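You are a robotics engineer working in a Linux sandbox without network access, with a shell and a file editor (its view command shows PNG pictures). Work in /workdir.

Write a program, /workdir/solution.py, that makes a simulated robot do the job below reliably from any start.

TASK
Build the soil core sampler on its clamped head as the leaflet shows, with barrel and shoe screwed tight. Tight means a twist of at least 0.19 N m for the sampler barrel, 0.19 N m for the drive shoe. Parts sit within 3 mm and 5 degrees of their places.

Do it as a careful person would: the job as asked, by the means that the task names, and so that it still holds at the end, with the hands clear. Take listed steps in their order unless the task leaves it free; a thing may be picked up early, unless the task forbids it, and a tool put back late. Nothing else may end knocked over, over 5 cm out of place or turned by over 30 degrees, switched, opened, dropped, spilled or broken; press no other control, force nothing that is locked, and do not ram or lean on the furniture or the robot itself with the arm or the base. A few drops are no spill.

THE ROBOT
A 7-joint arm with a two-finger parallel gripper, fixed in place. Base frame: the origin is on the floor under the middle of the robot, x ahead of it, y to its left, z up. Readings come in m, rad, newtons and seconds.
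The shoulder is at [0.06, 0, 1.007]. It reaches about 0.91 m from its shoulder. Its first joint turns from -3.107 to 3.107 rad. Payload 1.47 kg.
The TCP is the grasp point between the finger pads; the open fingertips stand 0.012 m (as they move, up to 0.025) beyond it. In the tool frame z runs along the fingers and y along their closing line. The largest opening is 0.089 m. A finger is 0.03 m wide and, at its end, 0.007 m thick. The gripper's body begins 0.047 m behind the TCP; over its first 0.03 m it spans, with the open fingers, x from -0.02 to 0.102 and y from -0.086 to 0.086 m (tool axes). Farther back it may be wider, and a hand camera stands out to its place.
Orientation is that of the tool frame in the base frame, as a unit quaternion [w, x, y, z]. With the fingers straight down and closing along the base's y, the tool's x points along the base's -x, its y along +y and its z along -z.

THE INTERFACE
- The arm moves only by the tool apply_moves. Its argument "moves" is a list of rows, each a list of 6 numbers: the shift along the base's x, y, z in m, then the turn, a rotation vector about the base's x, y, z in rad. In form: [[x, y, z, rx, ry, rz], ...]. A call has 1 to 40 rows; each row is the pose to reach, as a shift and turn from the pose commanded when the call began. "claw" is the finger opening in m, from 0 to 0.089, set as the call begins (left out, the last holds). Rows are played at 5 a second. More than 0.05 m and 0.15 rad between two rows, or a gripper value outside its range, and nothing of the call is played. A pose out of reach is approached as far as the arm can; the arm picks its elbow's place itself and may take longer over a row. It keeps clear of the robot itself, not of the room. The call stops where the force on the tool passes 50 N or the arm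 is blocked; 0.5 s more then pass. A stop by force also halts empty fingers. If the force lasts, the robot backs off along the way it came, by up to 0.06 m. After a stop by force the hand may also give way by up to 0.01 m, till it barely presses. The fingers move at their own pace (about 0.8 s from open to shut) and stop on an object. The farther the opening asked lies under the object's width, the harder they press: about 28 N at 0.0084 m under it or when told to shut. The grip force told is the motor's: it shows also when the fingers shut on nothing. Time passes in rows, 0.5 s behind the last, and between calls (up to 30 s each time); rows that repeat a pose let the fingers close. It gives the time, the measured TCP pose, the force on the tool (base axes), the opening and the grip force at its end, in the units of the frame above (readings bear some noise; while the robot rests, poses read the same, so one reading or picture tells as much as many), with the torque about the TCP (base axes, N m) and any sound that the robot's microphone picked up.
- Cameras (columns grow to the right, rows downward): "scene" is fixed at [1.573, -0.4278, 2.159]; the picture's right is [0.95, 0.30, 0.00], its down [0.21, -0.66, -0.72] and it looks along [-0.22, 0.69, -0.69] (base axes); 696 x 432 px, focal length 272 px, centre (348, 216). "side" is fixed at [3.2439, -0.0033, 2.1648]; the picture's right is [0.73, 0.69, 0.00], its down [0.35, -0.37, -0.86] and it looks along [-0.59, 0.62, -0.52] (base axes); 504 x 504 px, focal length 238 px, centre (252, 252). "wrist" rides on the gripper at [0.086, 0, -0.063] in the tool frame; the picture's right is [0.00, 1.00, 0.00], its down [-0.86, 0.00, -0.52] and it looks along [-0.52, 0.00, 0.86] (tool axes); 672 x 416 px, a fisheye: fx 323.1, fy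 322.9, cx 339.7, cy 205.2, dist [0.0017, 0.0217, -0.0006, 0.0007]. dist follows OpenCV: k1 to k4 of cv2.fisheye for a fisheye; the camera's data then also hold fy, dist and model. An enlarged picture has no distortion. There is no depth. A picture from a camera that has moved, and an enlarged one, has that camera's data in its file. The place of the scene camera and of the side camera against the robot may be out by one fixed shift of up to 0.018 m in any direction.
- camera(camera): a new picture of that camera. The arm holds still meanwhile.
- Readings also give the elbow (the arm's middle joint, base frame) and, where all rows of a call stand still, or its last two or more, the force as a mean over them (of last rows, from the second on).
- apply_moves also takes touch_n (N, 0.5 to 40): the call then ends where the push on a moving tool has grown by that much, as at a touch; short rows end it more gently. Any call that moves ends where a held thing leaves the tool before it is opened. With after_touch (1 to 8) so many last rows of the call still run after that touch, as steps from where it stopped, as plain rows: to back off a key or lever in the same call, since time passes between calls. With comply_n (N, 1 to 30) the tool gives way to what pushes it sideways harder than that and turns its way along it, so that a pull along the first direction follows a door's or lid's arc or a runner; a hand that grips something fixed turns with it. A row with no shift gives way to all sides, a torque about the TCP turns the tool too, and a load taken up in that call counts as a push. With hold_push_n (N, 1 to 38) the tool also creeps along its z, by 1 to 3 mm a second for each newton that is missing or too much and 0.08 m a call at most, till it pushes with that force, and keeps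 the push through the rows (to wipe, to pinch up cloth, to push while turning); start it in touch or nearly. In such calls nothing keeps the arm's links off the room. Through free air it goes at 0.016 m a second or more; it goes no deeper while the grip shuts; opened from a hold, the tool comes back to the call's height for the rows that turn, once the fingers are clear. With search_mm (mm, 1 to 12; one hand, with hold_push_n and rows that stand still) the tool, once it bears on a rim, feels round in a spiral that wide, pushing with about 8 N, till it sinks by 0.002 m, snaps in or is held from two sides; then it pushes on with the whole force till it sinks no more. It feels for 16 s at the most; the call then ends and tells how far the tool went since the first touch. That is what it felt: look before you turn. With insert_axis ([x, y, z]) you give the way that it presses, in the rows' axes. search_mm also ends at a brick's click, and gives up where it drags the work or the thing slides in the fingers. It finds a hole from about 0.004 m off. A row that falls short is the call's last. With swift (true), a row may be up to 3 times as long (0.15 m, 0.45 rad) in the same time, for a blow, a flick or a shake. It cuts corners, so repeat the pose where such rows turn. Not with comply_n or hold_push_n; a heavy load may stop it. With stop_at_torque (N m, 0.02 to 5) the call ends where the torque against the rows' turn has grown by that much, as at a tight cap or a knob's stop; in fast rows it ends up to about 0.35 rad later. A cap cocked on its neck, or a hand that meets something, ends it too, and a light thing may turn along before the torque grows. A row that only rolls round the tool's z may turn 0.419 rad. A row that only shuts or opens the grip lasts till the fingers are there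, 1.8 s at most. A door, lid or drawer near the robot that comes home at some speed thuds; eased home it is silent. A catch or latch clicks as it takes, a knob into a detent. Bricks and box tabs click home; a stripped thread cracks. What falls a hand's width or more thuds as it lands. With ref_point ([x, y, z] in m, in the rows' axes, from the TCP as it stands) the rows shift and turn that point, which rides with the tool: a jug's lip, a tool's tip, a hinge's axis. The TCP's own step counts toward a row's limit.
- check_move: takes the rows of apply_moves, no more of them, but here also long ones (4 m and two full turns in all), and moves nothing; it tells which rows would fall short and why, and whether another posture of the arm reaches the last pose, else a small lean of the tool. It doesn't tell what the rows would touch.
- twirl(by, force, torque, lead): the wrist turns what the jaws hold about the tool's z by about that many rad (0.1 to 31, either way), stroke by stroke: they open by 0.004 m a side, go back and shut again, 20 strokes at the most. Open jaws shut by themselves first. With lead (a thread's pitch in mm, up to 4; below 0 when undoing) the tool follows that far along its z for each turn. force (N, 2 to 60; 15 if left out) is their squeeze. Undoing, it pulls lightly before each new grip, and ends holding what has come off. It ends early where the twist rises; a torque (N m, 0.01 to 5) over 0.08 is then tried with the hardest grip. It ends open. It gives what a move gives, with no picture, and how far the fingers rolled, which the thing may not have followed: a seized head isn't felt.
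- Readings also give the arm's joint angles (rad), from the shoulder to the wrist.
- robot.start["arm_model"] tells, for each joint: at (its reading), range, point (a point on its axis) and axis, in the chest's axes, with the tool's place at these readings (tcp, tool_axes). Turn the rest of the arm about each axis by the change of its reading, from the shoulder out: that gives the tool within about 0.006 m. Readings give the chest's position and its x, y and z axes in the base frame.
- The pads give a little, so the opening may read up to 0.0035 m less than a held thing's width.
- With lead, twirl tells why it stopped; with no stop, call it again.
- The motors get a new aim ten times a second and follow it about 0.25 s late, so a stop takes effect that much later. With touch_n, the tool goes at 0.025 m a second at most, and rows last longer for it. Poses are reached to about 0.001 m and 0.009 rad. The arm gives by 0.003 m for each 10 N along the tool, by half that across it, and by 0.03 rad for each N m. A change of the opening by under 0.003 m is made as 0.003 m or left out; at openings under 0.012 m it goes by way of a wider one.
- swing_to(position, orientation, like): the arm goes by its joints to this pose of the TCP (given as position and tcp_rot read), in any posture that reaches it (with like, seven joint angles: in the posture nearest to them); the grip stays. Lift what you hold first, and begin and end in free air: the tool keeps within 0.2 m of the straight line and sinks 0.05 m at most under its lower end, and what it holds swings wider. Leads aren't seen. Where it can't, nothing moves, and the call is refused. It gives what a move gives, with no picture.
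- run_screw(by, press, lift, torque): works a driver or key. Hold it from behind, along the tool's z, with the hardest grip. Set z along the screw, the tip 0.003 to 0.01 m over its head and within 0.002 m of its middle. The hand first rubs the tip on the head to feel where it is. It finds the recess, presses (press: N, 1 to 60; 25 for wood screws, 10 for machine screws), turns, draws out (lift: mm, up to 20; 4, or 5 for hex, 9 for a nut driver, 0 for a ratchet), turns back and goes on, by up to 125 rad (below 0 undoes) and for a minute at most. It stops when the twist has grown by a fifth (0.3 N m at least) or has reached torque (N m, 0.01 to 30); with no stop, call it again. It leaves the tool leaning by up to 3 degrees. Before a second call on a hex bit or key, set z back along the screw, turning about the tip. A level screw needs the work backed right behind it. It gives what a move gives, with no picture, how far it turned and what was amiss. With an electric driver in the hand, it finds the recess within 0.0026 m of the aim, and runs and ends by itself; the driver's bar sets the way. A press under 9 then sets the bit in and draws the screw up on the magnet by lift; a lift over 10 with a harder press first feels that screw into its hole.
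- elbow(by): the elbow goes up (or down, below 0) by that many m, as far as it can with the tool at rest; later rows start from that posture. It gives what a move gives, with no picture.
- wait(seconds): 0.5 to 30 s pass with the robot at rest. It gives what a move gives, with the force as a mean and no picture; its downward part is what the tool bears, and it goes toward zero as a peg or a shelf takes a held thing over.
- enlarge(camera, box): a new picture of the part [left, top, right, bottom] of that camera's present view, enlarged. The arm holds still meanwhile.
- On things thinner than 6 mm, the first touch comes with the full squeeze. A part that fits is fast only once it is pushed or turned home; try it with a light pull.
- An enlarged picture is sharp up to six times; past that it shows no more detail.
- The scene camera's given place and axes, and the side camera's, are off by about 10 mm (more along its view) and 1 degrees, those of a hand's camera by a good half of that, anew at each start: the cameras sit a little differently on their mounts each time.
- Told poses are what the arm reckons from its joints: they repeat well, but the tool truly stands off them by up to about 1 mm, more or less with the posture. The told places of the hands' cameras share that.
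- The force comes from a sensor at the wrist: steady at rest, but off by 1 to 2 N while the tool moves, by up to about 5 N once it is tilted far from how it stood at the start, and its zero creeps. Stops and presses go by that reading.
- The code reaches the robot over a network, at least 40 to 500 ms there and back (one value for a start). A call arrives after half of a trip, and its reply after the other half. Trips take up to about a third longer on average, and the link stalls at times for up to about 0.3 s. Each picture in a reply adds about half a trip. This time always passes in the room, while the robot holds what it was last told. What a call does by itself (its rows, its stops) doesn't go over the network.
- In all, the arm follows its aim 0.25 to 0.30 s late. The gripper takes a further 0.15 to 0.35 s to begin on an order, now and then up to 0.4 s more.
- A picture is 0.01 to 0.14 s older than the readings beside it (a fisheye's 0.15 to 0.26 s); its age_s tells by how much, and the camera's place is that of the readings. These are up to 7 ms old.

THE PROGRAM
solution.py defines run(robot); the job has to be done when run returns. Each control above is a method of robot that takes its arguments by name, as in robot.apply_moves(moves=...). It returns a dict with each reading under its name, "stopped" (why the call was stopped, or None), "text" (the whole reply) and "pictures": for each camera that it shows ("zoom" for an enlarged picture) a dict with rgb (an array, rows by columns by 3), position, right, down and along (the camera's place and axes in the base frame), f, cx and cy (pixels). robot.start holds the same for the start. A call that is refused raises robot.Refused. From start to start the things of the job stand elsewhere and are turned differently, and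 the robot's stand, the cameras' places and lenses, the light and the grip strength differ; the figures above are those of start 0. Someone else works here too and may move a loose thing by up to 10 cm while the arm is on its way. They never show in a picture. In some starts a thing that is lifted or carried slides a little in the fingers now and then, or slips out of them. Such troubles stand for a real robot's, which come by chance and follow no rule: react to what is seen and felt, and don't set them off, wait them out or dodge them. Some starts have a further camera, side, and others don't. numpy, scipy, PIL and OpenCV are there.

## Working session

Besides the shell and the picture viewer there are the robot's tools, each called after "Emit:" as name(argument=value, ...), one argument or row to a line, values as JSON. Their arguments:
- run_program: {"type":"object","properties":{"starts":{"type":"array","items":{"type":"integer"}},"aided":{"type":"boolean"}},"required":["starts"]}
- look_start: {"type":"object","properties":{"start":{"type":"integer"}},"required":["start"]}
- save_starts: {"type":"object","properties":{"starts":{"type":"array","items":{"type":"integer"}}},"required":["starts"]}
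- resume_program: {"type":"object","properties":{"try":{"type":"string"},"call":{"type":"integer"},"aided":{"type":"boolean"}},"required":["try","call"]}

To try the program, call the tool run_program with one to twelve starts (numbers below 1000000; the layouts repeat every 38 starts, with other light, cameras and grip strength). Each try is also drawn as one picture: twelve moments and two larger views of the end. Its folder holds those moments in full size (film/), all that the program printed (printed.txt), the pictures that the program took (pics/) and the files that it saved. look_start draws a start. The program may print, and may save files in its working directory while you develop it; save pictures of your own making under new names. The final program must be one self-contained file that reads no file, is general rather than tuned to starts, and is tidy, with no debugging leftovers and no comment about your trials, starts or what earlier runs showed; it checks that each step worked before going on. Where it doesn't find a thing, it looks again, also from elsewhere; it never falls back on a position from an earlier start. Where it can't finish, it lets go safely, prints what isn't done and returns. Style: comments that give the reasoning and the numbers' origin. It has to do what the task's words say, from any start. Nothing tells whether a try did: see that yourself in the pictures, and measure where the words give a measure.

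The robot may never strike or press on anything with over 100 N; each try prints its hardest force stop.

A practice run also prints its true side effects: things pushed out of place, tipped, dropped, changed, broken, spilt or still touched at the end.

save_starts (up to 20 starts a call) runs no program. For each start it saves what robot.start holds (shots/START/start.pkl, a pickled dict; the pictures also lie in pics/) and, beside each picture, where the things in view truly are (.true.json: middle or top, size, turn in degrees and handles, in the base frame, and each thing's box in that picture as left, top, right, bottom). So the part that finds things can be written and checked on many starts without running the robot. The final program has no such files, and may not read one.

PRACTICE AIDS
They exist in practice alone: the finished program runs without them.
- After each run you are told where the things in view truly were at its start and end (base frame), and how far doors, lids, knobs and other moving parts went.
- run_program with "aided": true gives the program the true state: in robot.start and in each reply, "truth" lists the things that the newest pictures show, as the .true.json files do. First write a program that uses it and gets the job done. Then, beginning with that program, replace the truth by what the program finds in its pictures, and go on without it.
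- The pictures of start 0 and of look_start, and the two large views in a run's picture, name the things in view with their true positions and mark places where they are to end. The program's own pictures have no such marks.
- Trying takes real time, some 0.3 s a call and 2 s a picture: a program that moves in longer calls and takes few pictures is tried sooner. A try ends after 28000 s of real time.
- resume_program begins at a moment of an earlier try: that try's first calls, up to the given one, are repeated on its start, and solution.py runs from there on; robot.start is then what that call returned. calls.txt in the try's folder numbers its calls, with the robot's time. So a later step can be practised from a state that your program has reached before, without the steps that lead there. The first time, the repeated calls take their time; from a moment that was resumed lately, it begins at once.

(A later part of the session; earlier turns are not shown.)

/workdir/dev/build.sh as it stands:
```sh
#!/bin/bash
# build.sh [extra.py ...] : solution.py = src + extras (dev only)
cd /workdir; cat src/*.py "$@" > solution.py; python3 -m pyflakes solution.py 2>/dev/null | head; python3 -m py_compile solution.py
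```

```bash
cd /workdir
ls runs/015_start52 | head -20; ls runs/015_start52/pics | head -4; sed -n 1,150p runs/015_start52/log.txt | cut -c1-250 | grep -v "swing travel\|swing swing" 
```

```text
calls.txt
film
film.png
fits.pkl
log.txt
pics
printed.txt
solution.py
000_scene.json
000_scene.png
000_side.json
000_side.png
[  1    1.5] apply find_head<run<run {'n': 4, 'd': [0.0, 0.0, 112.5, 0.0, 0.0, 0.0], 'claw': 0.089} p [0.4146, 0.336, 1.1399] F [0.0, 0.2, 0.1] T [-0.02, 0.0, 0.0] w 0.0888
[  4    5.1] fit pic2 sight_head<find_head<run head sup 0.78 [0.5958 0.1574 0.7821] [0. 0. 1.] moved [ 0.6 -1.4 -2.1] n 335 
[  4    5.1] fit pic2 sight_head<find_head<run head sup 0.77 [0.5961 0.1568 0.7812] [0. 0. 1.] moved [ 0.3 -0.7 -0.9] n 335 
[  4    5.1] mount [-0.  0.  0.  0.  0. -0.] head [0.5952 0.1589 0.7843] res [0.]
[ 12   17.0] apply calibrate<run<run {'n': 1, 'd': [0.0, 0.0, 0.0, 0.0, 0.0, 0.0]} p [0.5952, 0.1588, 0.9245] F [0.1, 0.1, 0.1] T [-0.02, 0.0, 0.0] w 0.0888
[ 13   17.0] fit pic6 sight_head<calibrate<run head sup 0.89 [0.5901 0.1542 0.7776] [0. 0. 1.] moved [-2.9 -1.3 -6.6] n 364 
[ 13   17.0] fit pic6 sight_head<calibrate<run head sup 0.90 [0.5901 0.1542 0.7777] [0. 0. 1.] moved [0.  0.  0.1] n 364 
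[ 13   17.0] mount [-2.6  0.1 -2.3 -4.1 -0.3  5.5] head [0.5915 0.1573 0.7843] res [0.04 0.04]
[ 15   19.7] apply calibrate<run<run {'n': 1, 'd': [0.0, 0.0, 0.0, 0.0, 0.0, 0.0]} p [0.5336, 0.213, 0.8791] F [0.1, -0.4, 0.2] T [0.05, 0.0, 0.0] w 0.0888
[ 16   19.7] fit pic7 sight_head<calibrate<run head sup 0.86 [0.5899 0.1572 0.78  ] [0. 0. 1.] moved [-0.5 -2.4 -4.2] n 348 
[ 16   19.7] fit pic7 sight_head<calibrate<run head sup 0.87 [0.5899 0.1572 0.78  ] [0. 0. 1.] moved [0. 0. 0.] n 348 
[ 16   19.7] mount [-0.9  2.5 -5.9  0.3 -8.8  5.1] head [0.5903 0.1572 0.7843] res [0.03 0.1  0.13]
[ 18   22.4] apply calibrate<run<run {'n': 1, 'd': [0.0, 0.0, 0.0, 0.0, 0.0, 0.0]} p [0.5722, 0.0787, 0.8793] F [-0.2, 0.0, 0.3] T [-0.01, -0.02, 0.0] w 0.0888
[ 19   22.4] fit pic8 sight_head<calibrate<run head sup 0.94 [0.5905 0.1569 0.7838] [0. 0. 1.] moved [-0.6  0.5 -0.5] n 350 
[ 19   22.4] fit pic8 sight_head<calibrate<run head sup 0.94 [0.5905 0.1569 0.7838] [0. 0. 1.] moved [ 0. -0.  0.] n 350 
[ 19   22.4] mount [-1.7  2.3 -6.7  2.2 -8.8  3.7] head [0.5909 0.1581 0.7843] res [0.04 0.08 0.08 0.1 ]
[ 21   25.3] apply calibrate<run<run {'n': 1, 'd': [0.0, 0.0, 0.0, 0.0, 0.0, 0.0]} p [0.6342, 0.1709, 0.8695] F [0.0, -0.4, 0.1] T [0.06, -0.01, 0.0] w 0.0888
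[ 22   25.3] fit pic9 sight_head<calibrate<run head sup 0.91 [0.5908 0.158  0.7842] [0. 0. 1.] moved [-0.1 -0.1 -0.1] n 342 
[ 22   25.3] fit pic9 sight_head<calibrate<run head sup 0.92 [0.5909 0.158  0.7842] [0. 0. 1.] moved [0.1 0.  0.1] n 342 
[ 22   25.3] mount [-1.7  2.3 -6.7  2.2 -8.8  3.8] head [0.5909 0.1581 0.7843] res [0.04 0.08 0.08 0.1  0.01]
[ 24   30.0] apply calibrate<run<run {'n': 1, 'd': [0.0, 0.0, 0.0, 0.0, 0.0, 0.0]} p [0.5911, 0.1581, 0.8689] F [0.0, 0.0, 0.7] T [0.0, -0.01, 0.0] w 0.0888
[ 25   30.0] fit pic10 sight_head<calibrate<run head sup 0.95 [0.5932 0.1588 0.7848] [0. 0. 1.] moved [-0.2 -0.   0.6] n 346 
[ 25   30.0] fit pic10 sight_head<calibrate<run head sup 0.95 [0.5931 0.1588 0.7848] [0. 0. 1.] moved [-0.  0.  0.] n 346 
[ 25   30.0] mount [-2.4  1.5 -7.3  4.  -8.1  3.1] head [0.592  0.159  0.7843] res [0.03 0.04 0.09 0.06 0.06 0.02]
[ 27   37.1] apply calibrate<run<run {'n': 1, 'd': [0.0, 0.0, 0.0, 0.0, 0.0, 0.0]} p [0.5921, 0.1593, 0.8697] F [0.1, -0.3, -0.1] T [0.05, 0.01, 0.0] w 0.0888
[ 28   37.1] fit pic11 sight_head<calibrate<run head sup 0.96 [0.5916 0.1582 0.7846] [0. 0. 1.] moved [0.3 0.  0.4] n 346 
[ 28   37.1] fit pic11 sight_head<calibrate<run head sup 0.95 [0.5916 0.1582 0.7846] [0. 0. 1.] moved [-0. -0.  0.] n 346 
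[ 28   37.1] mount [-2.5  1.7 -7.2  4.4 -7.6  3.6] head [0.5919 0.1589 0.7843] res [0.05 0.09 0.15 0.04 0.06 0.3  0.3 ]
[ 32   42.1] fit pic13 fit_on_table<fit_either_way<spot sampler barrel sup 0.69 [0.6152 0.0634 0.7635] [-0.618 -0.786  0.006] moved [0.2 0.5 0.1] n 384 true-err [ 1.2 -0.6  0.5] tilt 90
[ 32   42.1] fit pic13 fit_on_table<fit_either_way<spot sampler barrel sup 0.44 [0.6148 0.0631 0.7634] [ 0.611  0.792 -0.002] moved [-0.2  0.2  0. ] n 413 true-err [ 0.8 -0.9  0.4] tilt 90
[ 33   42.1] fit pic14 fit_on_table<fit_either_way<spot drive shoe sup 0.57 [0.6953 0.2149 0.7591] [0.004 0.003 1.   ] moved [-0.3  0.1  0.1] n 308 true-err [ 1.3 -0.1  0.1] tilt 0
[ 33   42.1] fit pic14 fit_on_table<fit_either_way<spot drive shoe sup 0.34 [0.6865 0.2189 0.759 ] [ 0.     0.001 -1.   ] moved [-0.3  0.2 -0. ] n 249 true-err [-7.5  3.9 -0. ] tilt 0
[ 34   42.1] fit pic15 fit_on_table<fit_either_way<spot core liner sup 0.87 [0.6385 0.2836 0.7801] [-0.003 -0.001  1.   ] moved [-0.4 -0.3  0.1] n 275 true-err [ 1.5 -0.4  0.1] tilt 0
[ 34   42.1] fit pic15 fit_on_table<fit_either_way<spot core liner sup 0.87 [0.6382 0.2837 0.7801] [ 0.004  0.001 -1.   ] moved [ 0.1 -0.3  0.1] n 197 true-err [ 1.2 -0.3  0.1] tilt 0
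[ 35   42.1] fit pic16 fit_on_table<fit_either_way<spot ejector piston sup 0.91 [0.548 0.33  0.752] [-0.001 -0.     1.   ] moved [-0.2  0.1  0. ] n 134 true-err [ 2. -0.  0.] tilt 0
[ 35   42.1] fit pic16 fit_on_table<fit_either_way<spot ejector piston sup 0.90 [0.5477 0.3298 0.752 ] [ 0.003  0.003 -1.   ] moved [ 0.4 -0.1  0. ] n 98 true-err [ 1.7 -0.2  0. ] tilt 0
[ 36   42.1] fit pic17 fit_on_table<fit_either_way<spot core catcher sup 0.85 [0.6891 0.1124 0.7478] [-0.005  0.004  1.   ] moved [-0.1  0.3  0. ] n 202 true-err [ 1.1 -0.6 -0.2] tilt 0
[ 36   42.1] fit pic17 fit_on_table<fit_either_way<spot core catcher sup 0.44 [0.692  0.1099 0.7478] [-0.003  0.001 -1.   ] moved [ 0.4 -0.6  0. ] n 148 true-err [ 4.  -3.1 -0.2] tilt 0
[ 40   52.2] fit pic19 fit_on_table<fit_either_way<spot drive shoe sup 0.46 [0.695  0.2156 0.7591] [0.006 0.001 1.   ] moved [0.2 0.4 0.1] n 308 true-err [1.  0.6 0.1] tilt 0
[ 40   52.2] fit pic19 fit_on_table<fit_either_way<spot drive shoe sup 0.24 [0.6894 0.2071 0.759 ] [-0.002 -0.    -1.   ] moved [ 0.2 -0.1 -0. ] n 256 true-err [-4.6 -7.9 -0. ] tilt 0
[ 44   56.5] fit pic21 fit_on_table<fit_either_way<spot drive shoe sup 0.70 [0.6954 0.2152 0.7591] [-0.008 -0.007  1.   ] moved [ 0.2 -0.1  0.1] n 300 true-err [1.4 0.2 0.1] tilt 0
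[ 44   56.5] fit pic21 fit_on_table<fit_either_way<spot drive shoe sup 0.21 [0.6943 0.2128 0.759 ] [-0.002  0.001 -1.   ] moved [ 0.7 -0.1 -0. ] n 230 true-err [ 0.3 -2.2 -0. ] tilt 0
[ 44   56.5] survey {'barrel': [0.615, 0.063, 0.764], 'liner': [0.639, 0.284, 0.78], 'piston': [0.548, 0.33, 0.752], 'catcher': [0.689, 0.112, 0.748], 'shoe': [0.695, 0.215, 0.759]} cpu 5.9
[ 44   56.5] direct ejector piston cost 0.3 slant 0.0 mid [ 0.   0.  27.6] q [ 0.59  0.63 -0.    1.72 -0.    0.79  0.07] cpu 0.1
[ 45   60.7] apply claw<pick<bring {'n': 2, 'd': [0.0, 0.0, 0.0, 0.0, 0.0, 0.0], 'claw': 0.0388} p [0.6284, 0.17, 1.0522] F [0.0, -0.1, -0.1] T [0.01, -0.02, 0.02] w 0.0387
[ 48   63.4] fit pic22 fit_on_table<look_on_table<pick ejector piston sup 1.00 [0.548  0.3301 0.7521] [0.007 0.003 1.   ] moved [-0.   0.2  0.1] n 130 true-err [2.  0.1 0.1] tilt 0
[ 49   64.8] apply move_in<pick<bring {'n': 1, 'd': [0.2, -0.5, -11.6, -4.7, 9.0, 0.0]} p [0.5478, 0.3294, 0.8282] F [-0.1, -0.5, 0.4] T [0.07, -0.02, 0.0] w 0.0387
[ 50   67.5] apply move_in<pick<bring {'n': 10, 'd': [0.1, -0.8, -48.3, 3.2, -1.4, -1.0], 'touch_n': 4.0} p [0.5477, 0.3289, 0.7801] F [-0.1, 0.0, 0.5] T [0.0, -0.02, 0.0] w 0.0387
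[ 51   68.5] apply settle<move_in<pick {'n': 1, 'd': [0.2, -0.3, -0.2, -2.6, -2.9, -1.0]} p [0.5488, 0.3288, 0.7801] F [0.0, -0.2, 0.4] T [0.03, 0.0, 0.0] w 0.0387
[ 52   69.5] apply settle<move_in<pick {'n': 1, 'd': [-0.9, -0.2, -0.2, -2.6, -2.9, -1.0]} p [0.5475, 0.3276, 0.7791] F [-0.1, -0.4, 0.3] T [0.06, -0.02, 0.0] w 0.0387
[ 53   70.4] apply settle<move_in<pick {'n': 1, 'd': [0.4, 1.0, 0.8, 6.9, 7.9, -1.1]} p [0.5476, 0.3293, 0.7801] F [-0.5, -0.3, 0.2] T [0.04, -0.07, 0.0] w 0.0387
[ 54   70.4] fit pic23 fit_on_table<look_on_table<pick ejector piston sup 0.00 [0.5456 0.3287 0.7521] [0.008 0.004 1.   ] moved [ 0.   0.2 -0. ] n 132 true-err [-56.4   3.7   0.1] tilt 0
[ 54   70.4] PRINT ejector piston: it isn't where it was
[ 55   72.6] apply back_out<make_safe<fit {'n': 5, 'd': [0.5, -0.1, 60.0, 0.0, 0.0, 0.0]} p [0.5484, 0.3288, 0.8407] F [-0.3, 0.1, 0.6] T [-0.02, -0.04, 0.0] w 0.0387
[ 59   75.8] fit pic25 fit_on_table<fit_either_way<spot ejector piston sup 0.90 [0.6038 0.3252 0.7521] [-0.003 -0.001  1.   ] moved [ 0.2 -0.3  0.1] n 132 true-err [1.8 0.2 0.1] tilt 0
[ 59   75.8] fit pic25 fit_on_table<fit_either_way<spot ejector piston sup 0.89 [0.6033 0.3251 0.752 ] [ 0.006  0.002 -1.   ] moved [ 0.5 -0.4  0. ] n 102 true-err [1.3 0.1 0. ] tilt 0
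[ 65   83.9] survey {'barrel': [0.615, 0.063, 0.764], 'shoe': [0.695, 0.215, 0.759], 'liner': [0.639, 0.284, 0.78], 'piston': [0.604, 0.325, 0.752], 'catcher': [0.689, 0.112, 0.748]} cpu 0.7
[ 65   83.9] direct ejector piston cost 0.6 slant 0.0 mid [ 0.   0.  27.6] q [ 0.54  0.77 -0.    1.48 -0.    0.89 -1.55] cpu 0.1
[ 66   86.5] apply claw<pick<bring {'n': 2, 'd': [0.0, 0.0, 0.0, 0.0, 0.0, 0.0], 'claw': 0.0388} p [0.629, 0.1699, 1.0516] F [0.1, -0.4, 0.0] T [0.05, 0.0, 0.03] w 0.0387
[ 69   90.1] fit pic28 fit_on_table<look_on_table<pick ejector piston sup 0.99 [0.6038 0.3252 0.7526] [-0.009  0.006  1.   ] moved [-0.   0.   0.6] n 130 true-err [1.8 0.2 0.6] tilt 0
[ 70   91.5] apply move_in<pick<bring {'n': 1, 'd': [-1.0, 0.5, -11.7, -7.3, -4.6, -0.0]} p [0.6026, 0.3256, 0.8279] F [0.5, -0.2, 0.5] T [0.02, 0.07, 0.0] w 0.0387
[ 71   94.3] apply move_in<pick<bring {'n': 10, 'd': [0.6, -0.7, -48.0, 3.7, -3.2, 0.6], 'touch_n': 4.0} p [0.6029, 0.3251, 0.7795] F [-0.5, -0.4, 0.6] T [0.06, -0.07, 0.0] w 0.0387
[ 72   95.3] apply settle<move_in<pick {'n': 1, 'd': [0.3, -0.2, 0.4, -5.7, 4.5, 0.5]} p [0.6033, 0.3249, 0.7804] F [-0.1, -0.2, 0.3] T [0.03, -0.02, -0.01] w 0.0387
[ 73   96.2] apply settle<move_in<pick {'n': 1, 'd': [-0.1, -0.0, -0.5, 1.7, -6.7, 0.6]} p [0.6032, 0.3248, 0.7803] F [0.0, 0.1, 0.4] T [-0.02, 0.0, 0.0] w 0.0387
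[ 74   97.2] apply settle<move_in<pick {'n': 1, 'd': [0.0, 0.1, -0.4, 2.2, 2.2, 0.5]} p [0.6033, 0.3248, 0.7791] F [-0.1, 0.3, 0.2] T [-0.05, -0.02, 0.0] w 0.0387
[ 75   97.2] fit pic29 fit_on_table<look_on_table<pick ejector piston sup 0.99 [0.6035 0.3253 0.7526] [-0.008  0.007  1.   ] moved [-0.3  0.1 -0. ] n 132 true-err [1.5 0.3 0.6] tilt 0
[ 76   98.6] apply settle<pick<bring {'n': 1, 'd': [-0.4, 0.1, 1.0, 0.6, 5.4, -0.0]} p [0.6034, 0.325, 0.7803] F [-0.4, 0.2, 0.3] T [-0.03, -0.06, 0.0] w 0.0387
[ 77   99.6] apply settle<pick<bring {'n': 1, 'd': [-0.5, -0.1, -0.2, -8.0, -5.5, -1.2]} p [0.6022, 0.3249, 0.78] F [0.3, -0.1, 0.1] T [0.02, 0.04, 0.0] w 0.0387
[ 78  100.5] apply settle<pick<bring {'n': 1, 'd': [0.7, 0.0, 0.1, 1.4, 2.9, -1.2]} p [0.6035, 0.3249, 0.7804] F [-0.1, -0.1, 0.2] T [0.02, -0.02, 0.01] w 0.0387
[ 79  102.1] apply claw<pick<bring {'n': 2, 'd': [0.0, 0.0, 0.0, 0.0, 0.0, 0.0], 'claw': 0.014800000000000002} p [0.6031, 0.325, 0.7803] F [-0.1, 0.2, -0.1] T [-0.03, -0.01, 0.0] w 0.0248
[ 80  103.7] apply pick<bring<fit {'n': 4, 'd': [0.0, 0.0, 30.0, 0.0, 0.0, 0.0]} p [0.6029, 0.3248, 0.81] F [0.3, 0.2, 0.0] T [-0.03, 0.04, 0.0] w 0.0248
[ 81  103.7] fit pic30 look_in_hand<pick<bring ejector piston sup 0.99 [0.6037 0.325  0.7824] [-0.011  0.011  1.   ] moved [ 0.3 -0.1  0.2] n 110 true-err [1.7 0.  0.4] tilt 0
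[ 81  103.7] look_in_hand slant -0.2 mid [-0.2  0.2 27.6] cpu 0.1
[ 85  108.2] fit pic31 look_in_hand<put_on<bring ejector piston sup 0.93 [0.5925 0.1594 0.8451] [-0.003 -0.002  1.   ] moved [-0.  -0.1 -0.1] n 110 true-err [ 1.5 -0.6  0.1] tilt 1
[ 85  108.2] look_in_hand slant -0.2 mid [-0.3  0.2 27.8] cpu 0.1
[ 86  108.2] fit pic32 look_at_stack<put_on<bring head sup 0.93 [0.5918 0.1591 0.7842] [0. 0. 1.] moved [-0.   0.2 -0. ] n 334 
[ 87  110.6] apply line_up<put_on<bring {'n': 4, 'd': [-0.7, -0.5, -30.7, -2.2, 2.7, 0.0]} p [0.5909, 0.1588, 0.8427] F [0.0, 0.1, 0.7] T [-0.02, -0.01, 0.0] w 0.0248
[ 88  111.6] apply settle<line_up<put_on {'n': 1, 'd': [0.3, -0.8, -0.4, 0.2, 3.5, -1.8]} p [0.5919, 0.1576, 0.8422] F [-0.1, -0.7, 0.3] T [0.11, -0.02, 0.0] w 0.0248
[ 89  112.6] apply settle<line_up<put_on {'n': 1, 'd': [-0.7, 0.4, 0.1, -1.0, -6.5, 8.1]} p [0.5901, 0.1577, 0.8418] F [-0.3, -0.2, 0.5] T [0.02, -0.04, 0.01] w 0.0248
[ 90  113.5] apply settle<line_up<put_on {'n': 1, 'd': [1.1, 0.3, 0.5, -0.6, 0.7, -3.6]} p [0.5916, 0.1589, 0.8423] F [-0.3, -0.5, 0.2] T [0.07, -0.03, 0.0] w 0.0248
[ 91  113.5] fit pic33 look_in_hand<line_up<put_on ejector piston sup 0.93 [0.5923 0.1589 0.8146] [-0.002 -0.001  1.   ] moved [-0.  -0.1  0. ] n 111 true-err [ 1.3 -0.1  0.6] tilt 1
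[ 91  113.5] look_in_hand slant -0.3 mid [-0.4  0.3 27.8] cpu 0.1
[ 92  114.9] apply line_up<put_on<bring {'n': 1, 'd': [-0.4, 0.3, -0.1, -0.9, 1.9, 0.0]} p [0.5918, 0.1587, 0.8423] F [-0.2, -0.4, 0.1] T [0.06, -0.03, 0.0] w 0.0248
[ 93  115.9] apply settle<line_up<put_on {'n': 1, 'd': [-0.6, 0.5, -0.1, 0.6, 0.3, -2.9]} p [0.5908, 0.1587, 0.8422] F [-0.1, -0.4, 0.4] T [0.06, -0.01, 0.0] w 0.0248
[ 94  116.9] apply settle<line_up<put_on {'n': 1, 'd': [0.4, 0.5, 0.0, 0.6, 0.3, -2.9]} p [0.5908, 0.1597, 0.8425] F [-0.1, -0.5, 0.3] T [0.09, -0.02, 0.0] w 0.0248
[ 95  117.8] apply settle<line_up<put_on {'n': 1, 'd': [0.4, -0.5, -0.3, 0.6, 0.3, -2.9]} p [0.5919, 0.1596, 0.8424] F [0.4, 0.1, 0.1] T [-0.02, 0.05, 0.01] w 0.0248
[ 96  117.8] fit pic34 look_in_hand<line_up<put_on ejector piston sup 0.94 [0.5925 0.16   0.8145] [-0.002 -0.001  1.   ] moved [ 0. -0.  0.] n 111 true-err [1.5 0.  0.5] tilt 1
[ 96  117.8] look_in_hand slant -0.3 mid [-0.4  0.3 27.8] cpu 0.1
[ 97  119.2] apply line_up<put_on<bring {'n': 1, 'd': [-0.6, -0.9, -0.0, -0.8, 2.4, 0.0]} p [0.5909, 0.1588, 0.8422] F [-0.1, -0.2, 0.2] T [0.03, -0.02, 0.0] w 0.0248
[ 98  120.2] apply settle<line_up<put_on {'n': 1, 'd': [0.4, -0.1, 0.2, 0.4, -6.8, -3.1]} p [0.5914, 0.1587, 0.842] F [0.6, -0.1, 0.3] T [0.02, 0.09, 0.0] w 0.0248
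[ 99  121.1] apply settle<line_up<put_on {'n': 1, 'd': [-0.1, 0.0, 0.4, 1.7, 3.1, -3.1]} p [0.5915, 0.1585, 0.8429] F [-0.1, 0.2, 0.1] T [-0.03, -0.02, 0.0] w 0.0248
[100  122.1] apply settle<line_up<put_on {'n': 1, 'd': [-0.2, 0.2, -0.5, 0.9, 0.3, 8.6]} p [0.5904, 0.1587, 0.8419] F [0.0, -0.2, 0.2] T [0.03, 0.0, 0.01] w 0.0248
[101  122.1] fit pic35 look_in_hand<line_up<put_on ejector piston sup 0.95 [0.591  0.159  0.8142] [-0.003 -0.001  1.   ] moved [ 0. -0. -0.] n 111 true-err [ 1.  -1.   0.2] tilt 1
[101  122.1] look_in_hand slant -0.3 mid [-0.4  0.3 27.8] cpu 0.1
[102  123.5] apply line_up<put_on<bring {'n': 1, 'd': [0.9, 0.2, 0.3, -0.5, 2.6, 0.0]} p [0.5921, 0.1588, 0.8432] F [-0.1, 0.0, 0.3] T [0.0, -0.01, 0.0] w 0.0248
[103  124.5] apply settle<line_up<put_on {'n': 1, 'd': [-0.8, 0.1, -1.0, 0.7, -6.4, -2.7]} p [0.5907, 0.1588, 0.8418] F [0.1, -0.4, 0.3] T [0.06, 0.01, 0.0] w 0.0248
[104  125.4] apply settle<line_up<put_on {'n': 1, 'd': [0.6, 0.1, 0.4, 1.2, 0.8, -2.7]} p [0.592, 0.1587, 0.842] F [-0.2, -0.2, 0.1] T [0.02, -0.03, 0.0] w 0.0248
[105  126.4] apply settle<line_up<put_on {'n': 1, 'd': [-0.7, 0.2, 0.2, 1.2, 0.8, -2.7]} p [0.5908, 0.1588, 0.8415] F [-0.3, 0.0, -0.2] T [0.0, -0.05, 0.0] w 0.0248
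[106  126.4] fit pic36 look_in_hand<line_up<put_on ejector piston sup 0.92 [0.5914 0.159  0.8139] [-0.002 -0.     1.   ] moved [-0. -0. -0.] n 111 true-err [ 1.4 -1.  -0.1] tilt 1
[106  126.4] look_in_hand slant -0.3 mid [-0.4  0.3 27.8] cpu 0.1
[107  129.8] apply put_on<bring<fit {'n': 11, 'd': [-0.0, -0.0, -20.9, 0.0, 0.0, 0.0], 'touch_n': 4.0} p [0.5911, 0.1588, 0.8221] F [-0.4, -0.1, 1.3] T [-0.03, -0.03, 0.01] w 0.0248
[108  132.1] apply put_on<bring<fit {'n': 8, 'd': [0.0, 0.0, 0.0, 0.0, 0.0, 0.0], 'hold_push_n': 10.0, 'insert_axis': [0.0, 0.0, -1.0]} p [0.5911, 0.1589, 0.8221] F [-4.7, -1.4, 9.7] T [-0.06, 0.07, 0.01] w 0.0248
[109  133.1] apply let_go<put_on<bring {'n': 1, 'd': [0.0, 0.0, 2.3, 0.0, 0.0, 0.0]} p [0.5912, 0.1589, 0.8221] F [-2.8, -0.8, 6.2] T [-0.05, 0.01, 0.0] w 0.0248
[110  135.3] apply claw<let_go<put_on {'n': 2, 'd': [0.0, 0.0, 0.0, 0.0, 0.0, 0.0], 'claw': 0.0388} p [0.591, 0.1588, 0.8221] F [-0.2, -0.1, 0.4] T [0.01, -0.03, 0.0] w 0.0384
[111  137.1] apply back_out<let_go<put_on {'n': 5, 'd': [-0.1, -0.2, 60.0, 0.0, 0.0, 0.0]} p [0.5908, 0.1589, 0.879] F [0.2, -0.2, 0.1] T [0.03, 0.03, 0.0] w 0.0384
[112  137.1] fit pic37 look_on_head<drive_home<fit ejector piston sup 0.92 [0.5918 0.1594 0.7949] [-0.001 -0.002  1.   ] moved [-0.1 -0.2 -0.2] n 117 true-err [1.8 0.4 0.9] tilt 0
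[112  137.1] PRINT ejector piston: in place
[121  148.0] survey {'barrel': [0.615, 0.063, 0.764], 'shoe': [0.695, 0.215, 0.759], 'liner': [0.639, 0.284, 0.78], 'catcher': [0.689, 0.112, 0.748]} cpu 0.7
[121  148.0] direct core liner cost 0.1 slant 0.0 mid [ 0.   0.  35.4] q [ 0.46  0.75 -0.    1.4  -0.    0.99  0.46] cpu 0.1
[122  150.9] apply claw<pick<bring {'n': 2, 'd': [0.0, 0.0, 0.0, 0.0, 0.0, 0.0], 'claw': 0.044} p [0.6285, 0.1701, 1.0516] F [-0.2, -0.3, -0.1] T [0.05, -0.04, 0.03] w 0.0435
[125  153.6] fit pic41 fit_on_table<look_on_table<pick core liner sup 0.95 [0.6382 0.2835 0.7804] [ 0.001 -0.003  1.   ] moved [ 0.5 -0.2  0.3] n 275 true-err [ 1.2 -0.5  0.4] tilt 0
[126  155.0] apply move_in<pick<bring {'n': 1, 'd': [-0.5, -1.4, -11.7, 2.9, 5.3, 0.0]} p [0.6375, 0.2817, 0.8641] F [-0.1, -0.2, 0.5] T [0.02, -0.01, 0.0] w 0.0435
[127  157.8] apply move_in<pick<bring {'n': 10, 'd': [0.4, 0.9, -48.5, -5.5, -3.5, -2.3], 'touch_n': 4.0} p [0.6382, 0.2825, 0.8151] F [0.0, -0.4, 0.4] T [0.05, -0.01, 0.01] w 0.0435
```

```bash
cd /workdir; awk -F'[][ ]+' '$2>=140 && $2<=275' runs/015_start52/log.txt | grep -v "swing travel\|swing swing\|apply settle" | cut -c1-270 | sed 's/, 0.0, 0.0, 0.0\]/]/; s/<bring//; s/<fit//' | head -90
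```

```text
[142  171.5] fit pic46 look_in_hand<line_up<put_on core liner sup 0.92 [0.5916 0.1597 0.8503] [-0.008  0.001  1.   ] moved [ 0. -0. -0.] n 208 true-err [ 1.6 -0.3  0.3] tilt 1
[142  171.5] look_in_hand slant -0.5 mid [-0.4  0.3 36.1] cpu 0.1
[143  172.9] apply line_up<put_on {'n': 1, 'd': [-0.1, -0.5, -0.3, 1.2, 7.9, 0.0]} p [0.591, 0.1591, 0.8865] F [0.2, 0.2, -0.3] T [-0.04, 0.02, 0.0] w 0.0301
[147  175.8] fit pic47 look_in_hand<line_up<put_on core liner sup 0.91 [0.5916 0.1596 0.85  ] [-0.008  0.001  1.   ] moved [-0. -0. -0.] n 208 true-err [ 1.6 -0.4 -0. ] tilt 1
[147  175.8] look_in_hand slant -0.5 mid [-0.4  0.3 36.1] cpu 0.1
[148  178.2] apply put_on {'n': 15, 'd': [-0.0, -0.0, -29.0], 'touch_n': 4.0} p [0.5907, 0.1591, 0.8799] F [0.0, -0.4, 0.0] T [0.05, 0.0, 0.0] w 0.0301 stopped in row 6: the force on the tool changed by as much as was asked; the commanded pose n
[149  180.6] apply put_on {'n': 8, 'd': [0.0, 0.0, 0.0], 'hold_push_n': 10.0, 'insert_axis': [0.0, 0.0, -1.0]} p [0.591, 0.1587, 0.8582] F [-1.7, -2.1, 4.3] T [-0.05, 0.1, 0.0] w 0.0301
[150  181.5] apply let_go<put_on {'n': 1, 'd': [0.0, 0.0, 0.7]} p [0.5911, 0.1587, 0.8582] F [-1.8, -2.2, 4.4] T [-0.06, 0.08, 0.0] w 0.0301
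[151  183.9] apply claw<let_go<put_on {'n': 2, 'd': [0.0, 0.0, 0.0], 'claw': 0.044} p [0.591, 0.1586, 0.8582] F [-0.2, -0.2, 0.7] T [0.03, -0.03, 0.01] w 0.044
[152  185.7] apply back_out<let_go<put_on {'n': 5, 'd': [-1.0, -0.1, 60.0]} p [0.5899, 0.1587, 0.9166] F [0.1, -0.4, -0.1] T [0.05, 0.02, 0.0] w 0.044
[153  185.7] fit pic48 look_on_head<drive_home core liner sup 0.89 [0.5915 0.1592 0.8219] [ 0.005 -0.001  1.   ] moved [0.4 0.3 0.2] n 250 true-err [ 0.5  0.2 -0.1] tilt 0
[153  185.7] PRINT core liner: in place
[162  196.6] survey {'barrel': [0.615, 0.063, 0.764], 'shoe': [0.695, 0.215, 0.759], 'catcher': [0.689, 0.112, 0.748]} cpu 0.7
[162  196.6] direct sampler barrel cost 6.5 slant -90.0 mid [ 5.   0.  11.8] q [0.05 0.7  0.01 1.59 0.18 1.06 2.19] cpu 3.1
[162  196.6] direct sampler barrel cost 1.9 slant -70.0 mid [-1.9  0.  12.5] q [0.52 0.67 0.01 1.63 0.18 1.15 0.43] cpu 0.6
[162  196.6] direct sampler barrel cost 1.8 slant -70.0 mid [-1.9  0.  12.5] q [0.59 0.72 0.   1.55 0.02 1.22 0.06] cpu 0.1
[162  196.6] direct sampler barrel cost 1.9 slant -70.0 mid [-1.9  0.  12.5] q [ 0.67  0.69 -0.01  1.6  -0.13  1.18 -0.31] cpu 0.1
[162  196.6] direct sampler barrel cost 1.9 slant -70.0 mid [-1.9  0.  12.5] q [ 0.73  0.62 -0.02  1.74 -0.29  1.04 -0.68] cpu 0.2
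[162  196.6] direct sampler barrel cost 2.0 slant -70.0 mid [-1.9  0.  12.5] q [ 0.76  0.52 -0.03  1.93 -0.46  0.82 -1.03] cpu 0.2
[162  196.6] direct sampler barrel cost 2.0 slant -70.0 mid [-1.9  0.  12.5] q [ 0.73  0.43 -0.04  2.12 -0.61  0.56 -1.4 ] cpu 0.2
[162  196.6] direct sampler barrel cost 2.1 slant -70.0 mid [-1.9  0.  12.5] q [ 0.68  0.38 -0.06  2.25 -0.68  0.28 -1.89] cpu 2.1
[162  196.6] direct sampler barrel cost 2.4 slant 40.0 mid [ 1.3  0.  13.3] q [ 0.68  0.61 -0.01  2.56  0.15 -0.9   0.01] cpu 0.6
[162  196.6] direct sampler barrel cost 2.1 slant -70.0 mid [-1.9  0.  12.5] q [0.54 0.37 0.08 2.29 0.62 0.2  2.11] cpu 0.6
[162  196.6] direct sampler barrel cost 2.0 slant -70.0 mid [-1.9  0.  12.5] q [0.49 0.41 0.05 2.17 0.65 0.47 1.53] cpu 0.1
[162  196.6] direct sampler barrel cost 2.4 slant -80.0 mid [-2.   0.  12.1] q [0.53 0.47 0.02 2.02 0.27 0.67 1.38] cpu 0.6
[162  196.6] direct sampler barrel cost 1.9 slant -70.0 mid [-1.9  0.  12.5] q [0.47 0.59 0.02 1.8  0.34 0.97 0.79] cpu 0.1
[162  196.6] two_step sampler barrel cost 3.9 slant -90.0 mid [17.   0.  13.8] to [0.4919 0.2989 0.7644] [0.866 0.5   0.   ] cpu 12.6
[163  215.3] apply claw<pick {'n': 2, 'd': [0.0, 0.0, 0.0], 'claw': 0.0608} p [0.6288, 0.1697, 1.0512] F [0.0, 0.1, 0.3] T [-0.02, 0.02, 0.0] w 0.0611
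[166  219.7] fit pic52 fit_on_table<look_on_table<pick sampler barrel sup 0.59 [0.6155 0.0631 0.7637] [-0.614 -0.789  0.003] moved [-0.4 -0.3  0.2] n 413 true-err [ 1.5 -0.9  0.7] tilt 90
[166  219.7] PRINT sampler barrel: it isn't where it was
[167  222.0] apply back_out<make_safe {'n': 5, 'd': [12.3, -9.4, 58.0]} p [0.6527, 0.0556, 0.8925] F [0.3, 0.1, 0.3] T [-0.03, 0.04, 0.01] w 0.0611
[177  235.2] survey {'barrel': [0.615, 0.063, 0.764], 'shoe': [0.695, 0.215, 0.759], 'catcher': [0.689, 0.112, 0.748]} cpu 0.6
[177  235.2] direct sampler barrel cost 2.5 slant -70.0 mid [-1.9  0.  12.5] q [0.01 0.47 0.06 2.09 0.59 0.42 1.77] cpu 2.6
[178  240.3] apply claw<pick {'n': 2, 'd': [0.0, 0.0, 0.0], 'claw': 0.0608} p [0.6287, 0.1702, 1.0514] F [-0.1, -0.2, 0.0] T [0.03, 0.0, 0.02] w 0.0611
[181  244.3] fit pic56 fit_on_table<look_on_table<pick sampler barrel sup 0.78 [0.6144 0.0626 0.7646] [-0.61  -0.792  0.006] moved [-0.8 -0.8  1.1] n 448 true-err [ 0.4 -1.4  1.6] tilt 90
[182  245.8] apply move_in<pick {'n': 1, 'd': [1.2, 2.2, -10.1, -0.8, 0.7, 12.5]} p [0.6002, 0.0449, 0.8207] F [0.1, -0.7, -0.1] T [0.11, 0.03, 0.04] w 0.0611
[183  248.7] apply move_in<pick {'n': 10, 'd': [9.8, 12.5, -45.4, 3.3, 0.1, -4.5], 'touch_n': 4.0} p [0.61, 0.0579, 0.7752] F [0.0, -0.2, 0.0] T [0.03, 0.01, 0.02] w 0.0611
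[187  251.7] fit pic57 fit_on_table<look_on_table<pick sampler barrel sup 0.77 [0.6139 0.0621 0.7645] [-0.615 -0.789 -0.003] moved [ 0.4  0.3 -0.1] n 434 true-err [-0.1 -1.9  1.5] tilt 90
[191  257.0] apply claw<pick {'n': 2, 'd': [0.0, 0.0, 0.0], 'claw': 0.0368} p [0.61, 0.0565, 0.7754] F [0.6, 0.3, 0.1] T [0.0, 0.08, 0.03] w 0.0467
[192  258.5] apply pick {'n': 4, 'd': [0.0, 0.0, 30.0]} p [0.6095, 0.0564, 0.8056] F [0.3, 0.1, -1.9] T [-0.03, 0.06, 0.01] w 0.0467
[193  258.5] fit pic58 look_in_hand<pick sampler barrel sup 0.77 [0.6135 0.0614 0.7946] [-0.614 -0.789 -0.002] moved [-0.2 -0.2  0. ] n 332 true-err [ 0.5 -1.6  1.6] tilt 90
[193  258.5] fit pic58 look_in_hand<pick sampler barrel sup 0.49 [0.6141 0.0621 0.7857] [-0.595 -0.766  0.245] moved [-0.1 -0.1 -0.7] n 354 true-err [ 1.1 -0.9 -7.3] tilt 90
[193  258.5] look_in_hand slant -70.2 mid [-1.8  0.  12.4] cpu 0.6
[196  262.6] REFUSED swing_to swing<travel<travel_to swing_to was refused: it found no way there; nothing moved
[199  266.5] fit pic59 look_in_hand<put_on sampler barrel sup 0.87 [0.5927 0.1603 0.9362] [-0.  0.  1.] moved [-0.  -0.1 -0.1] n 333 true-err [0.7 1.3 1.2] tilt 0
[199  266.5] look_in_hand slant -70.1 mid [-1.8  0.1 12.5] cpu 0.1
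[200  266.5] fit pic60 look_at_stack<put_on core liner sup 0.00 [0.5915 0.1592 0.822 ] [0. 0. 1.] moved [0. 0. 0.] n 9 true-err [0.5 0.2 0. ] tilt 0
[201  268.9] apply line_up<put_on {'n': 4, 'd': [-1.2, -0.8, -30.4, -0.6, 0.2, 0.0]} p [0.5882, 0.1693, 0.9124] F [-0.3, 0.4, -1.3] T [0.1, 0.0, 0.04] w 0.0467
[203  270.0] fit pic61 look_in_hand<line_up<put_on sampler barrel sup 0.86 [0.5915 0.1584 0.9061] [ 0.    -0.001  1.   ] moved [ 0. -0. -0.] n 333 true-err [0.5 0.4 1.1] tilt 0
[203  270.0] look_in_hand slant -70.2 mid [-1.9  0.1 12.5] cpu 0.1
[204  271.4] apply line_up<put_on {'n': 1, 'd': [0.0, 0.8, -0.1, -1.5, -0.1, 0.0]} p [0.5883, 0.1694, 0.9121] F [0.2, 0.3, -1.4] T [0.07, 0.02, -0.03] w 0.0467
[208  274.4] fit pic62 look_in_hand<line_up<put_on sampler barrel sup 0.86 [0.5918 0.1603 0.9057] [ 0.001 -0.003  1.   ] moved [-0.  0. -0.] n 333 true-err [0.8 1.3 1.7] tilt 0
[208  274.4] look_in_hand slant -70.2 mid [-1.9  0.1 12.5] cpu 0.1
[209  275.8] apply line_up<put_on {'n': 1, 'd': [-0.3, -1.1, 0.3, -2.8, -0.8, 0.0]} p [0.5874, 0.1688, 0.9129] F [0.2, 0.4, -1.3] T [0.1, 0.03, -0.04] w 0.0467
[213  278.7] fit pic63 look_in_hand<line_up<put_on sampler barrel sup 0.85 [0.5908 0.1592 0.9066] [-0.007 -0.003  1.   ] moved [-0. -0. -0.] n 333 true-err [0.8 1.2 1.6] tilt 0
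[213  278.7] look_in_hand slant -70.2 mid [-1.9  0.1 12.5] cpu 0.1
[214  280.1] apply line_up<put_on {'n': 1, 'd': [0.8, 0.0, -0.6, -2.8, 7.3, 0.0]} p [0.589, 0.1688, 0.9122] F [-0.2, -0.3, -1.6] T [0.1, 0.0, 0.04] w 0.0467
[218  283.0] fit pic64 look_in_hand<line_up<put_on sampler barrel sup 0.86 [0.5912 0.159  0.9054] [ 0.002 -0.005  1.   ] moved [0. 0. 0.] n 333 true-err [1.2 1.  1.4] tilt 0
[218  283.0] look_in_hand slant -70.2 mid [-1.9  0.1 12.5] cpu 0.1
[219  292.5] apply put_on {'n': 40, 'd': [-0.0, -0.0, -78.4], 'touch_n': 4.0} p [0.588, 0.1696, 0.8356] F [0.3, 0.1, 0.5] T [0.1, 0.0, -0.08] w 0.0467 stopped in row 40: the force on the tool changed by as much as was asked; the commanded pose n
[220  294.8] apply put_on {'n': 8, 'd': [0.0, 0.0, 0.0], 'hold_push_n': 10.0, 'insert_axis': [0.0, 0.0, -1.0]} p [0.588, 0.1696, 0.8356] F [-3.1, -0.5, 8.7] T [0.07, 0.14, -0.03] w 0.0467
[221  295.8] apply let_go<put_on {'n': 1, 'd': [0.0, 0.0, 2.0]} p [0.588, 0.1696, 0.8356] F [-1.6, -0.1, 4.6] T [0.04, 0.07, -0.05] w 0.0467
[222  298.2] apply claw<let_go<put_on {'n': 2, 'd': [0.0, 0.0, 0.0], 'claw': 0.0608} p [0.588, 0.1696, 0.8356] F [0.2, -0.1, 0.3] T [0.06, 0.02, -0.02] w 0.0605
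[223  300.0] apply back_out<let_go<put_on {'n': 5, 'd': [-14.1, 54.6, 20.6]} p [0.5732, 0.2242, 0.8548] F [0.2, -0.1, 0.8] T [0.11, 0.01, -0.01] w 0.0605
[224  300.0] fit pic65 look_on_head<drive_home sampler barrel sup 0.87 [0.591  0.1604 0.8296] [-0.002  0.005  1.   ] moved [-0.2  0.8  0.9] n 448 true-err [1.  1.4 1.6] tilt 0
[228  306.4] fit pic66 look_at_stack<screw<drive_home sampler barrel sup 0.82 [0.5924 0.1593 0.8296] [-0.002  0.005  1.   ] moved [ 1.5 -1.1  0. ] n 452 true-err [2.4 0.3 1.6] tilt 0
[229  307.9] apply move_in<screw<drive_home {'n': 1, 'd': [1.5, -1.9, -12.2, -4.2, -1.8, -1.0]} p [0.5918, 0.1585, 0.9088] F [0.1, 0.8, 0.5] T [-0.12, 0.01, 0.01] w 0.0605
[230  310.6] apply move_in<screw<drive_home {'n': 10, 'd': [0.4, 0.2, -47.5, 3.9, 1.0, -2.2], 'touch_n': 4.0} p [0.5926, 0.1589, 0.861] F [0.2, -0.4, 0.4] T [0.05, 0.03, 0.01] w 0.0605
[234  334.6] twirl screw<drive_home {'by': 6.283185307179586, 'force': 15.0, 'torque': 0.3, 'lead': 2.0} p [0.5914, 0.1584, 0.86] F [0.4, 0.1, 0.3] T [-0.02, 0.04, 0.0] w 0.0704 fingers rolled: 6.283 strokes: 3
[238  364.9] twirl screw<drive_home {'by': 6.283185307179586, 'force': 15.0, 'torque': 0.3, 'lead': 2.0} p [0.5913, 0.1584, 0.8591] F [0.3, 0.3, 0.3] T [-0.04, 0.04, 0.01] w 0.0704 fingers rolled: 6.283 strokes: 3
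[242  418.1] twirl screw<drive_home {'by': 6.283185307179586, 'force': 15.0, 'torque': 0.3, 'lead': 2.0} p [0.5907, 0.1584, 0.8551] F [0.1, -0.3, 0.0] T [0.04, 0.01, 0.01] w 0.0704 fingers rolled: 5.934 strokes: 5 stopped: the twist at the wrist rose to the torque a
[243  420.1] apply back_out<screw<drive_home {'n': 6, 'd': [0.1, -0.3, 60.0]} p [0.5903, 0.158, 0.9156] F [0.0, -0.1, 0.2] T [0.01, -0.01, 0.0] w 0.0704
[244  420.1] fit pic67 look_on_head<drive_home sampler barrel sup 0.88 [0.5928 0.1587 0.8244] [ 0.004 -0.004  1.   ] moved [ 0.2 -0.2  0.6] n 452 true-err [ 2.8 -0.3  2.4] tilt 0
[247  423.9] fit pic68 look_at_stack<screw<drive_home sampler barrel sup 0.91 [0.5929 0.1592 0.8244] [ 0.004 -0.004  1.   ] moved [0.1 0.5 0.1] n 452 true-err [2.9 0.2 2.4] tilt 0
[248  425.4] apply move_in<screw<drive_home {'n': 1, 'd': [-0.4, -0.5, -12.6, 0.4, 3.6, 5.1]} p [0.593, 0.158, 0.9031] F [0.2, -0.2, 0.3] T [0.03, 0.02, 0.01] w 0.0704
[249  428.1] apply move_in<screw<drive_home {'n': 10, 'd': [-0.6, 0.3, -47.7, 2.0, -6.0, -4.0], 'touch_n': 4.0} p [0.5917, 0.1584, 0.8556] F [-0.3, -0.1, 0.2] T [0.01, -0.05, 0.01] w 0.0704
[253  443.6] twirl screw<drive_home {'by': 6.283185307179586, 'force': 15.0, 'torque': 0.3, 'lead': 2.0} p [0.5929, 0.158, 0.8547] F [-0.4, -0.2, 0.4] T [0.04, -0.07, 0.0] w 0.0704 fingers rolled: 0.017 strokes: 2 stopped: the twist at the wrist rose to the torque a
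[254  445.4] apply back_out<screw<drive_home {'n': 5, 'd': [0.4, 0.1, 60.0]} p [0.5934, 0.1581, 0.9151] F [0.1, 0.3, 0.3] T [-0.05, 0.01, 0.0] w 0.0704
[255  445.4] fit pic69 look_on_head<drive_home sampler barrel sup 0.90 [0.5928 0.1592 0.8239] [ 0.006 -0.002  1.   ] moved [0.3 0.3 0.8] n 450 true-err [2.8 0.2 1.9] tilt 0
[257  446.9] fit pic70 look_at_stack<screw<drive_home sampler barrel sup 0.89 [0.5929 0.159  0.824 ] [ 0.006 -0.002  1.   ] moved [ 0.  -0.2  0.1] n 452 true-err [2.9 0.  2. ] tilt 0
[258  448.4] apply move_in<screw<drive_home {'n': 1, 'd': [-0.7, -0.9, -12.2, -0.3, 4.0, 1.9]} p [0.5921, 0.1584, 0.9037] F [0.0, 0.1, 0.0] T [-0.02, 0.0, 0.0] w 0.0704
[259  451.1] apply move_in<screw<drive_home {'n': 10, 'd': [0.1, -0.2, -48.2, -0.0, -6.0, 2.0], 'touch_n': 4.0} p [0.5927, 0.1584, 0.8556] F [-0.1, 0.1, 0.9] T [0.0, -0.03, 0.0] w 0.0704
[263  467.4] twirl screw<drive_home {'by': 6.283185307179586, 'force': 15.0, 'torque': 0.3, 'lead': 2.0} p [0.5919, 0.1581, 0.8562] F [0.2, -0.3, 0.1] T [0.04, 0.03, 0.0] w 0.0704 fingers rolled: 0.017 strokes: 2 stopped: the twist at the wrist rose to the torque as
[264  469.1] apply back_out<screw<drive_home {'n': 5, 'd': [-0.1, 0.0, 60.0]} p [0.5919, 0.1581, 0.9162] F [-0.2, -0.2, 0.1] T [0.03, -0.04, -0.01] w 0.0704
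[265  469.1] fit pic71 look_on_head<drive_home sampler barrel sup 0.90 [0.5931 0.1587 0.8241] [ 0.005 -0.003  1.   ] moved [ 0.6 -0.3  1. ] n 452 true-err [ 3.1 -0.3  2.1] tilt 0
[267  470.7] fit pic72 look_at_stack<screw<drive_home sampler barrel sup 0.90 [0.5932 0.159  0.8241] [ 0.005 -0.003  1.   ] moved [0.1 0.3 0. ] n 452 true-err [ 3.2 -0.   2.1] tilt 0
[268  472.1] apply move_in<screw<drive_home {'n': 1, 'd': [-0.8, -0.8, -11.8, -2.1, 2.3, 3.4]} p [0.5925, 0.1578, 0.9049] F [0.4, -0.3, 0.5] T [0.05, 0.08, 0.01] w 0.0704
[269  474.9] apply move_in<screw<drive_home {'n': 10, 'd': [0.0, 0.5, -49.0, -0.0, -2.0, -4.0], 'touch_n': 4.0} p [0.5924, 0.158, 0.8552] F [-0.3, -0.7, 0.2] T [0.1, -0.04, 0.01] w 0.0704
[273  491.2] twirl screw<drive_home {'by': 6.283185307179586, 'force': 15.0, 'torque': 0.3, 'lead': 2.0} p [0.5924, 0.158, 0.8556] F [-0.3, 0.1, -0.2] T [-0.01, -0.04, 0.0] w 0.0704 fingers rolled: 0.017 strokes: 2 stopped: the twist at the wrist rose to the torque 
[274  493.0] apply back_out<screw<drive_home {'n': 5, 'd': [0.2, -0.2, 60.0]} p [0.5923, 0.1578, 0.9157] F [-0.4, -0.1, -0.1] T [0.01, -0.06, 0.0] w 0.0704
```

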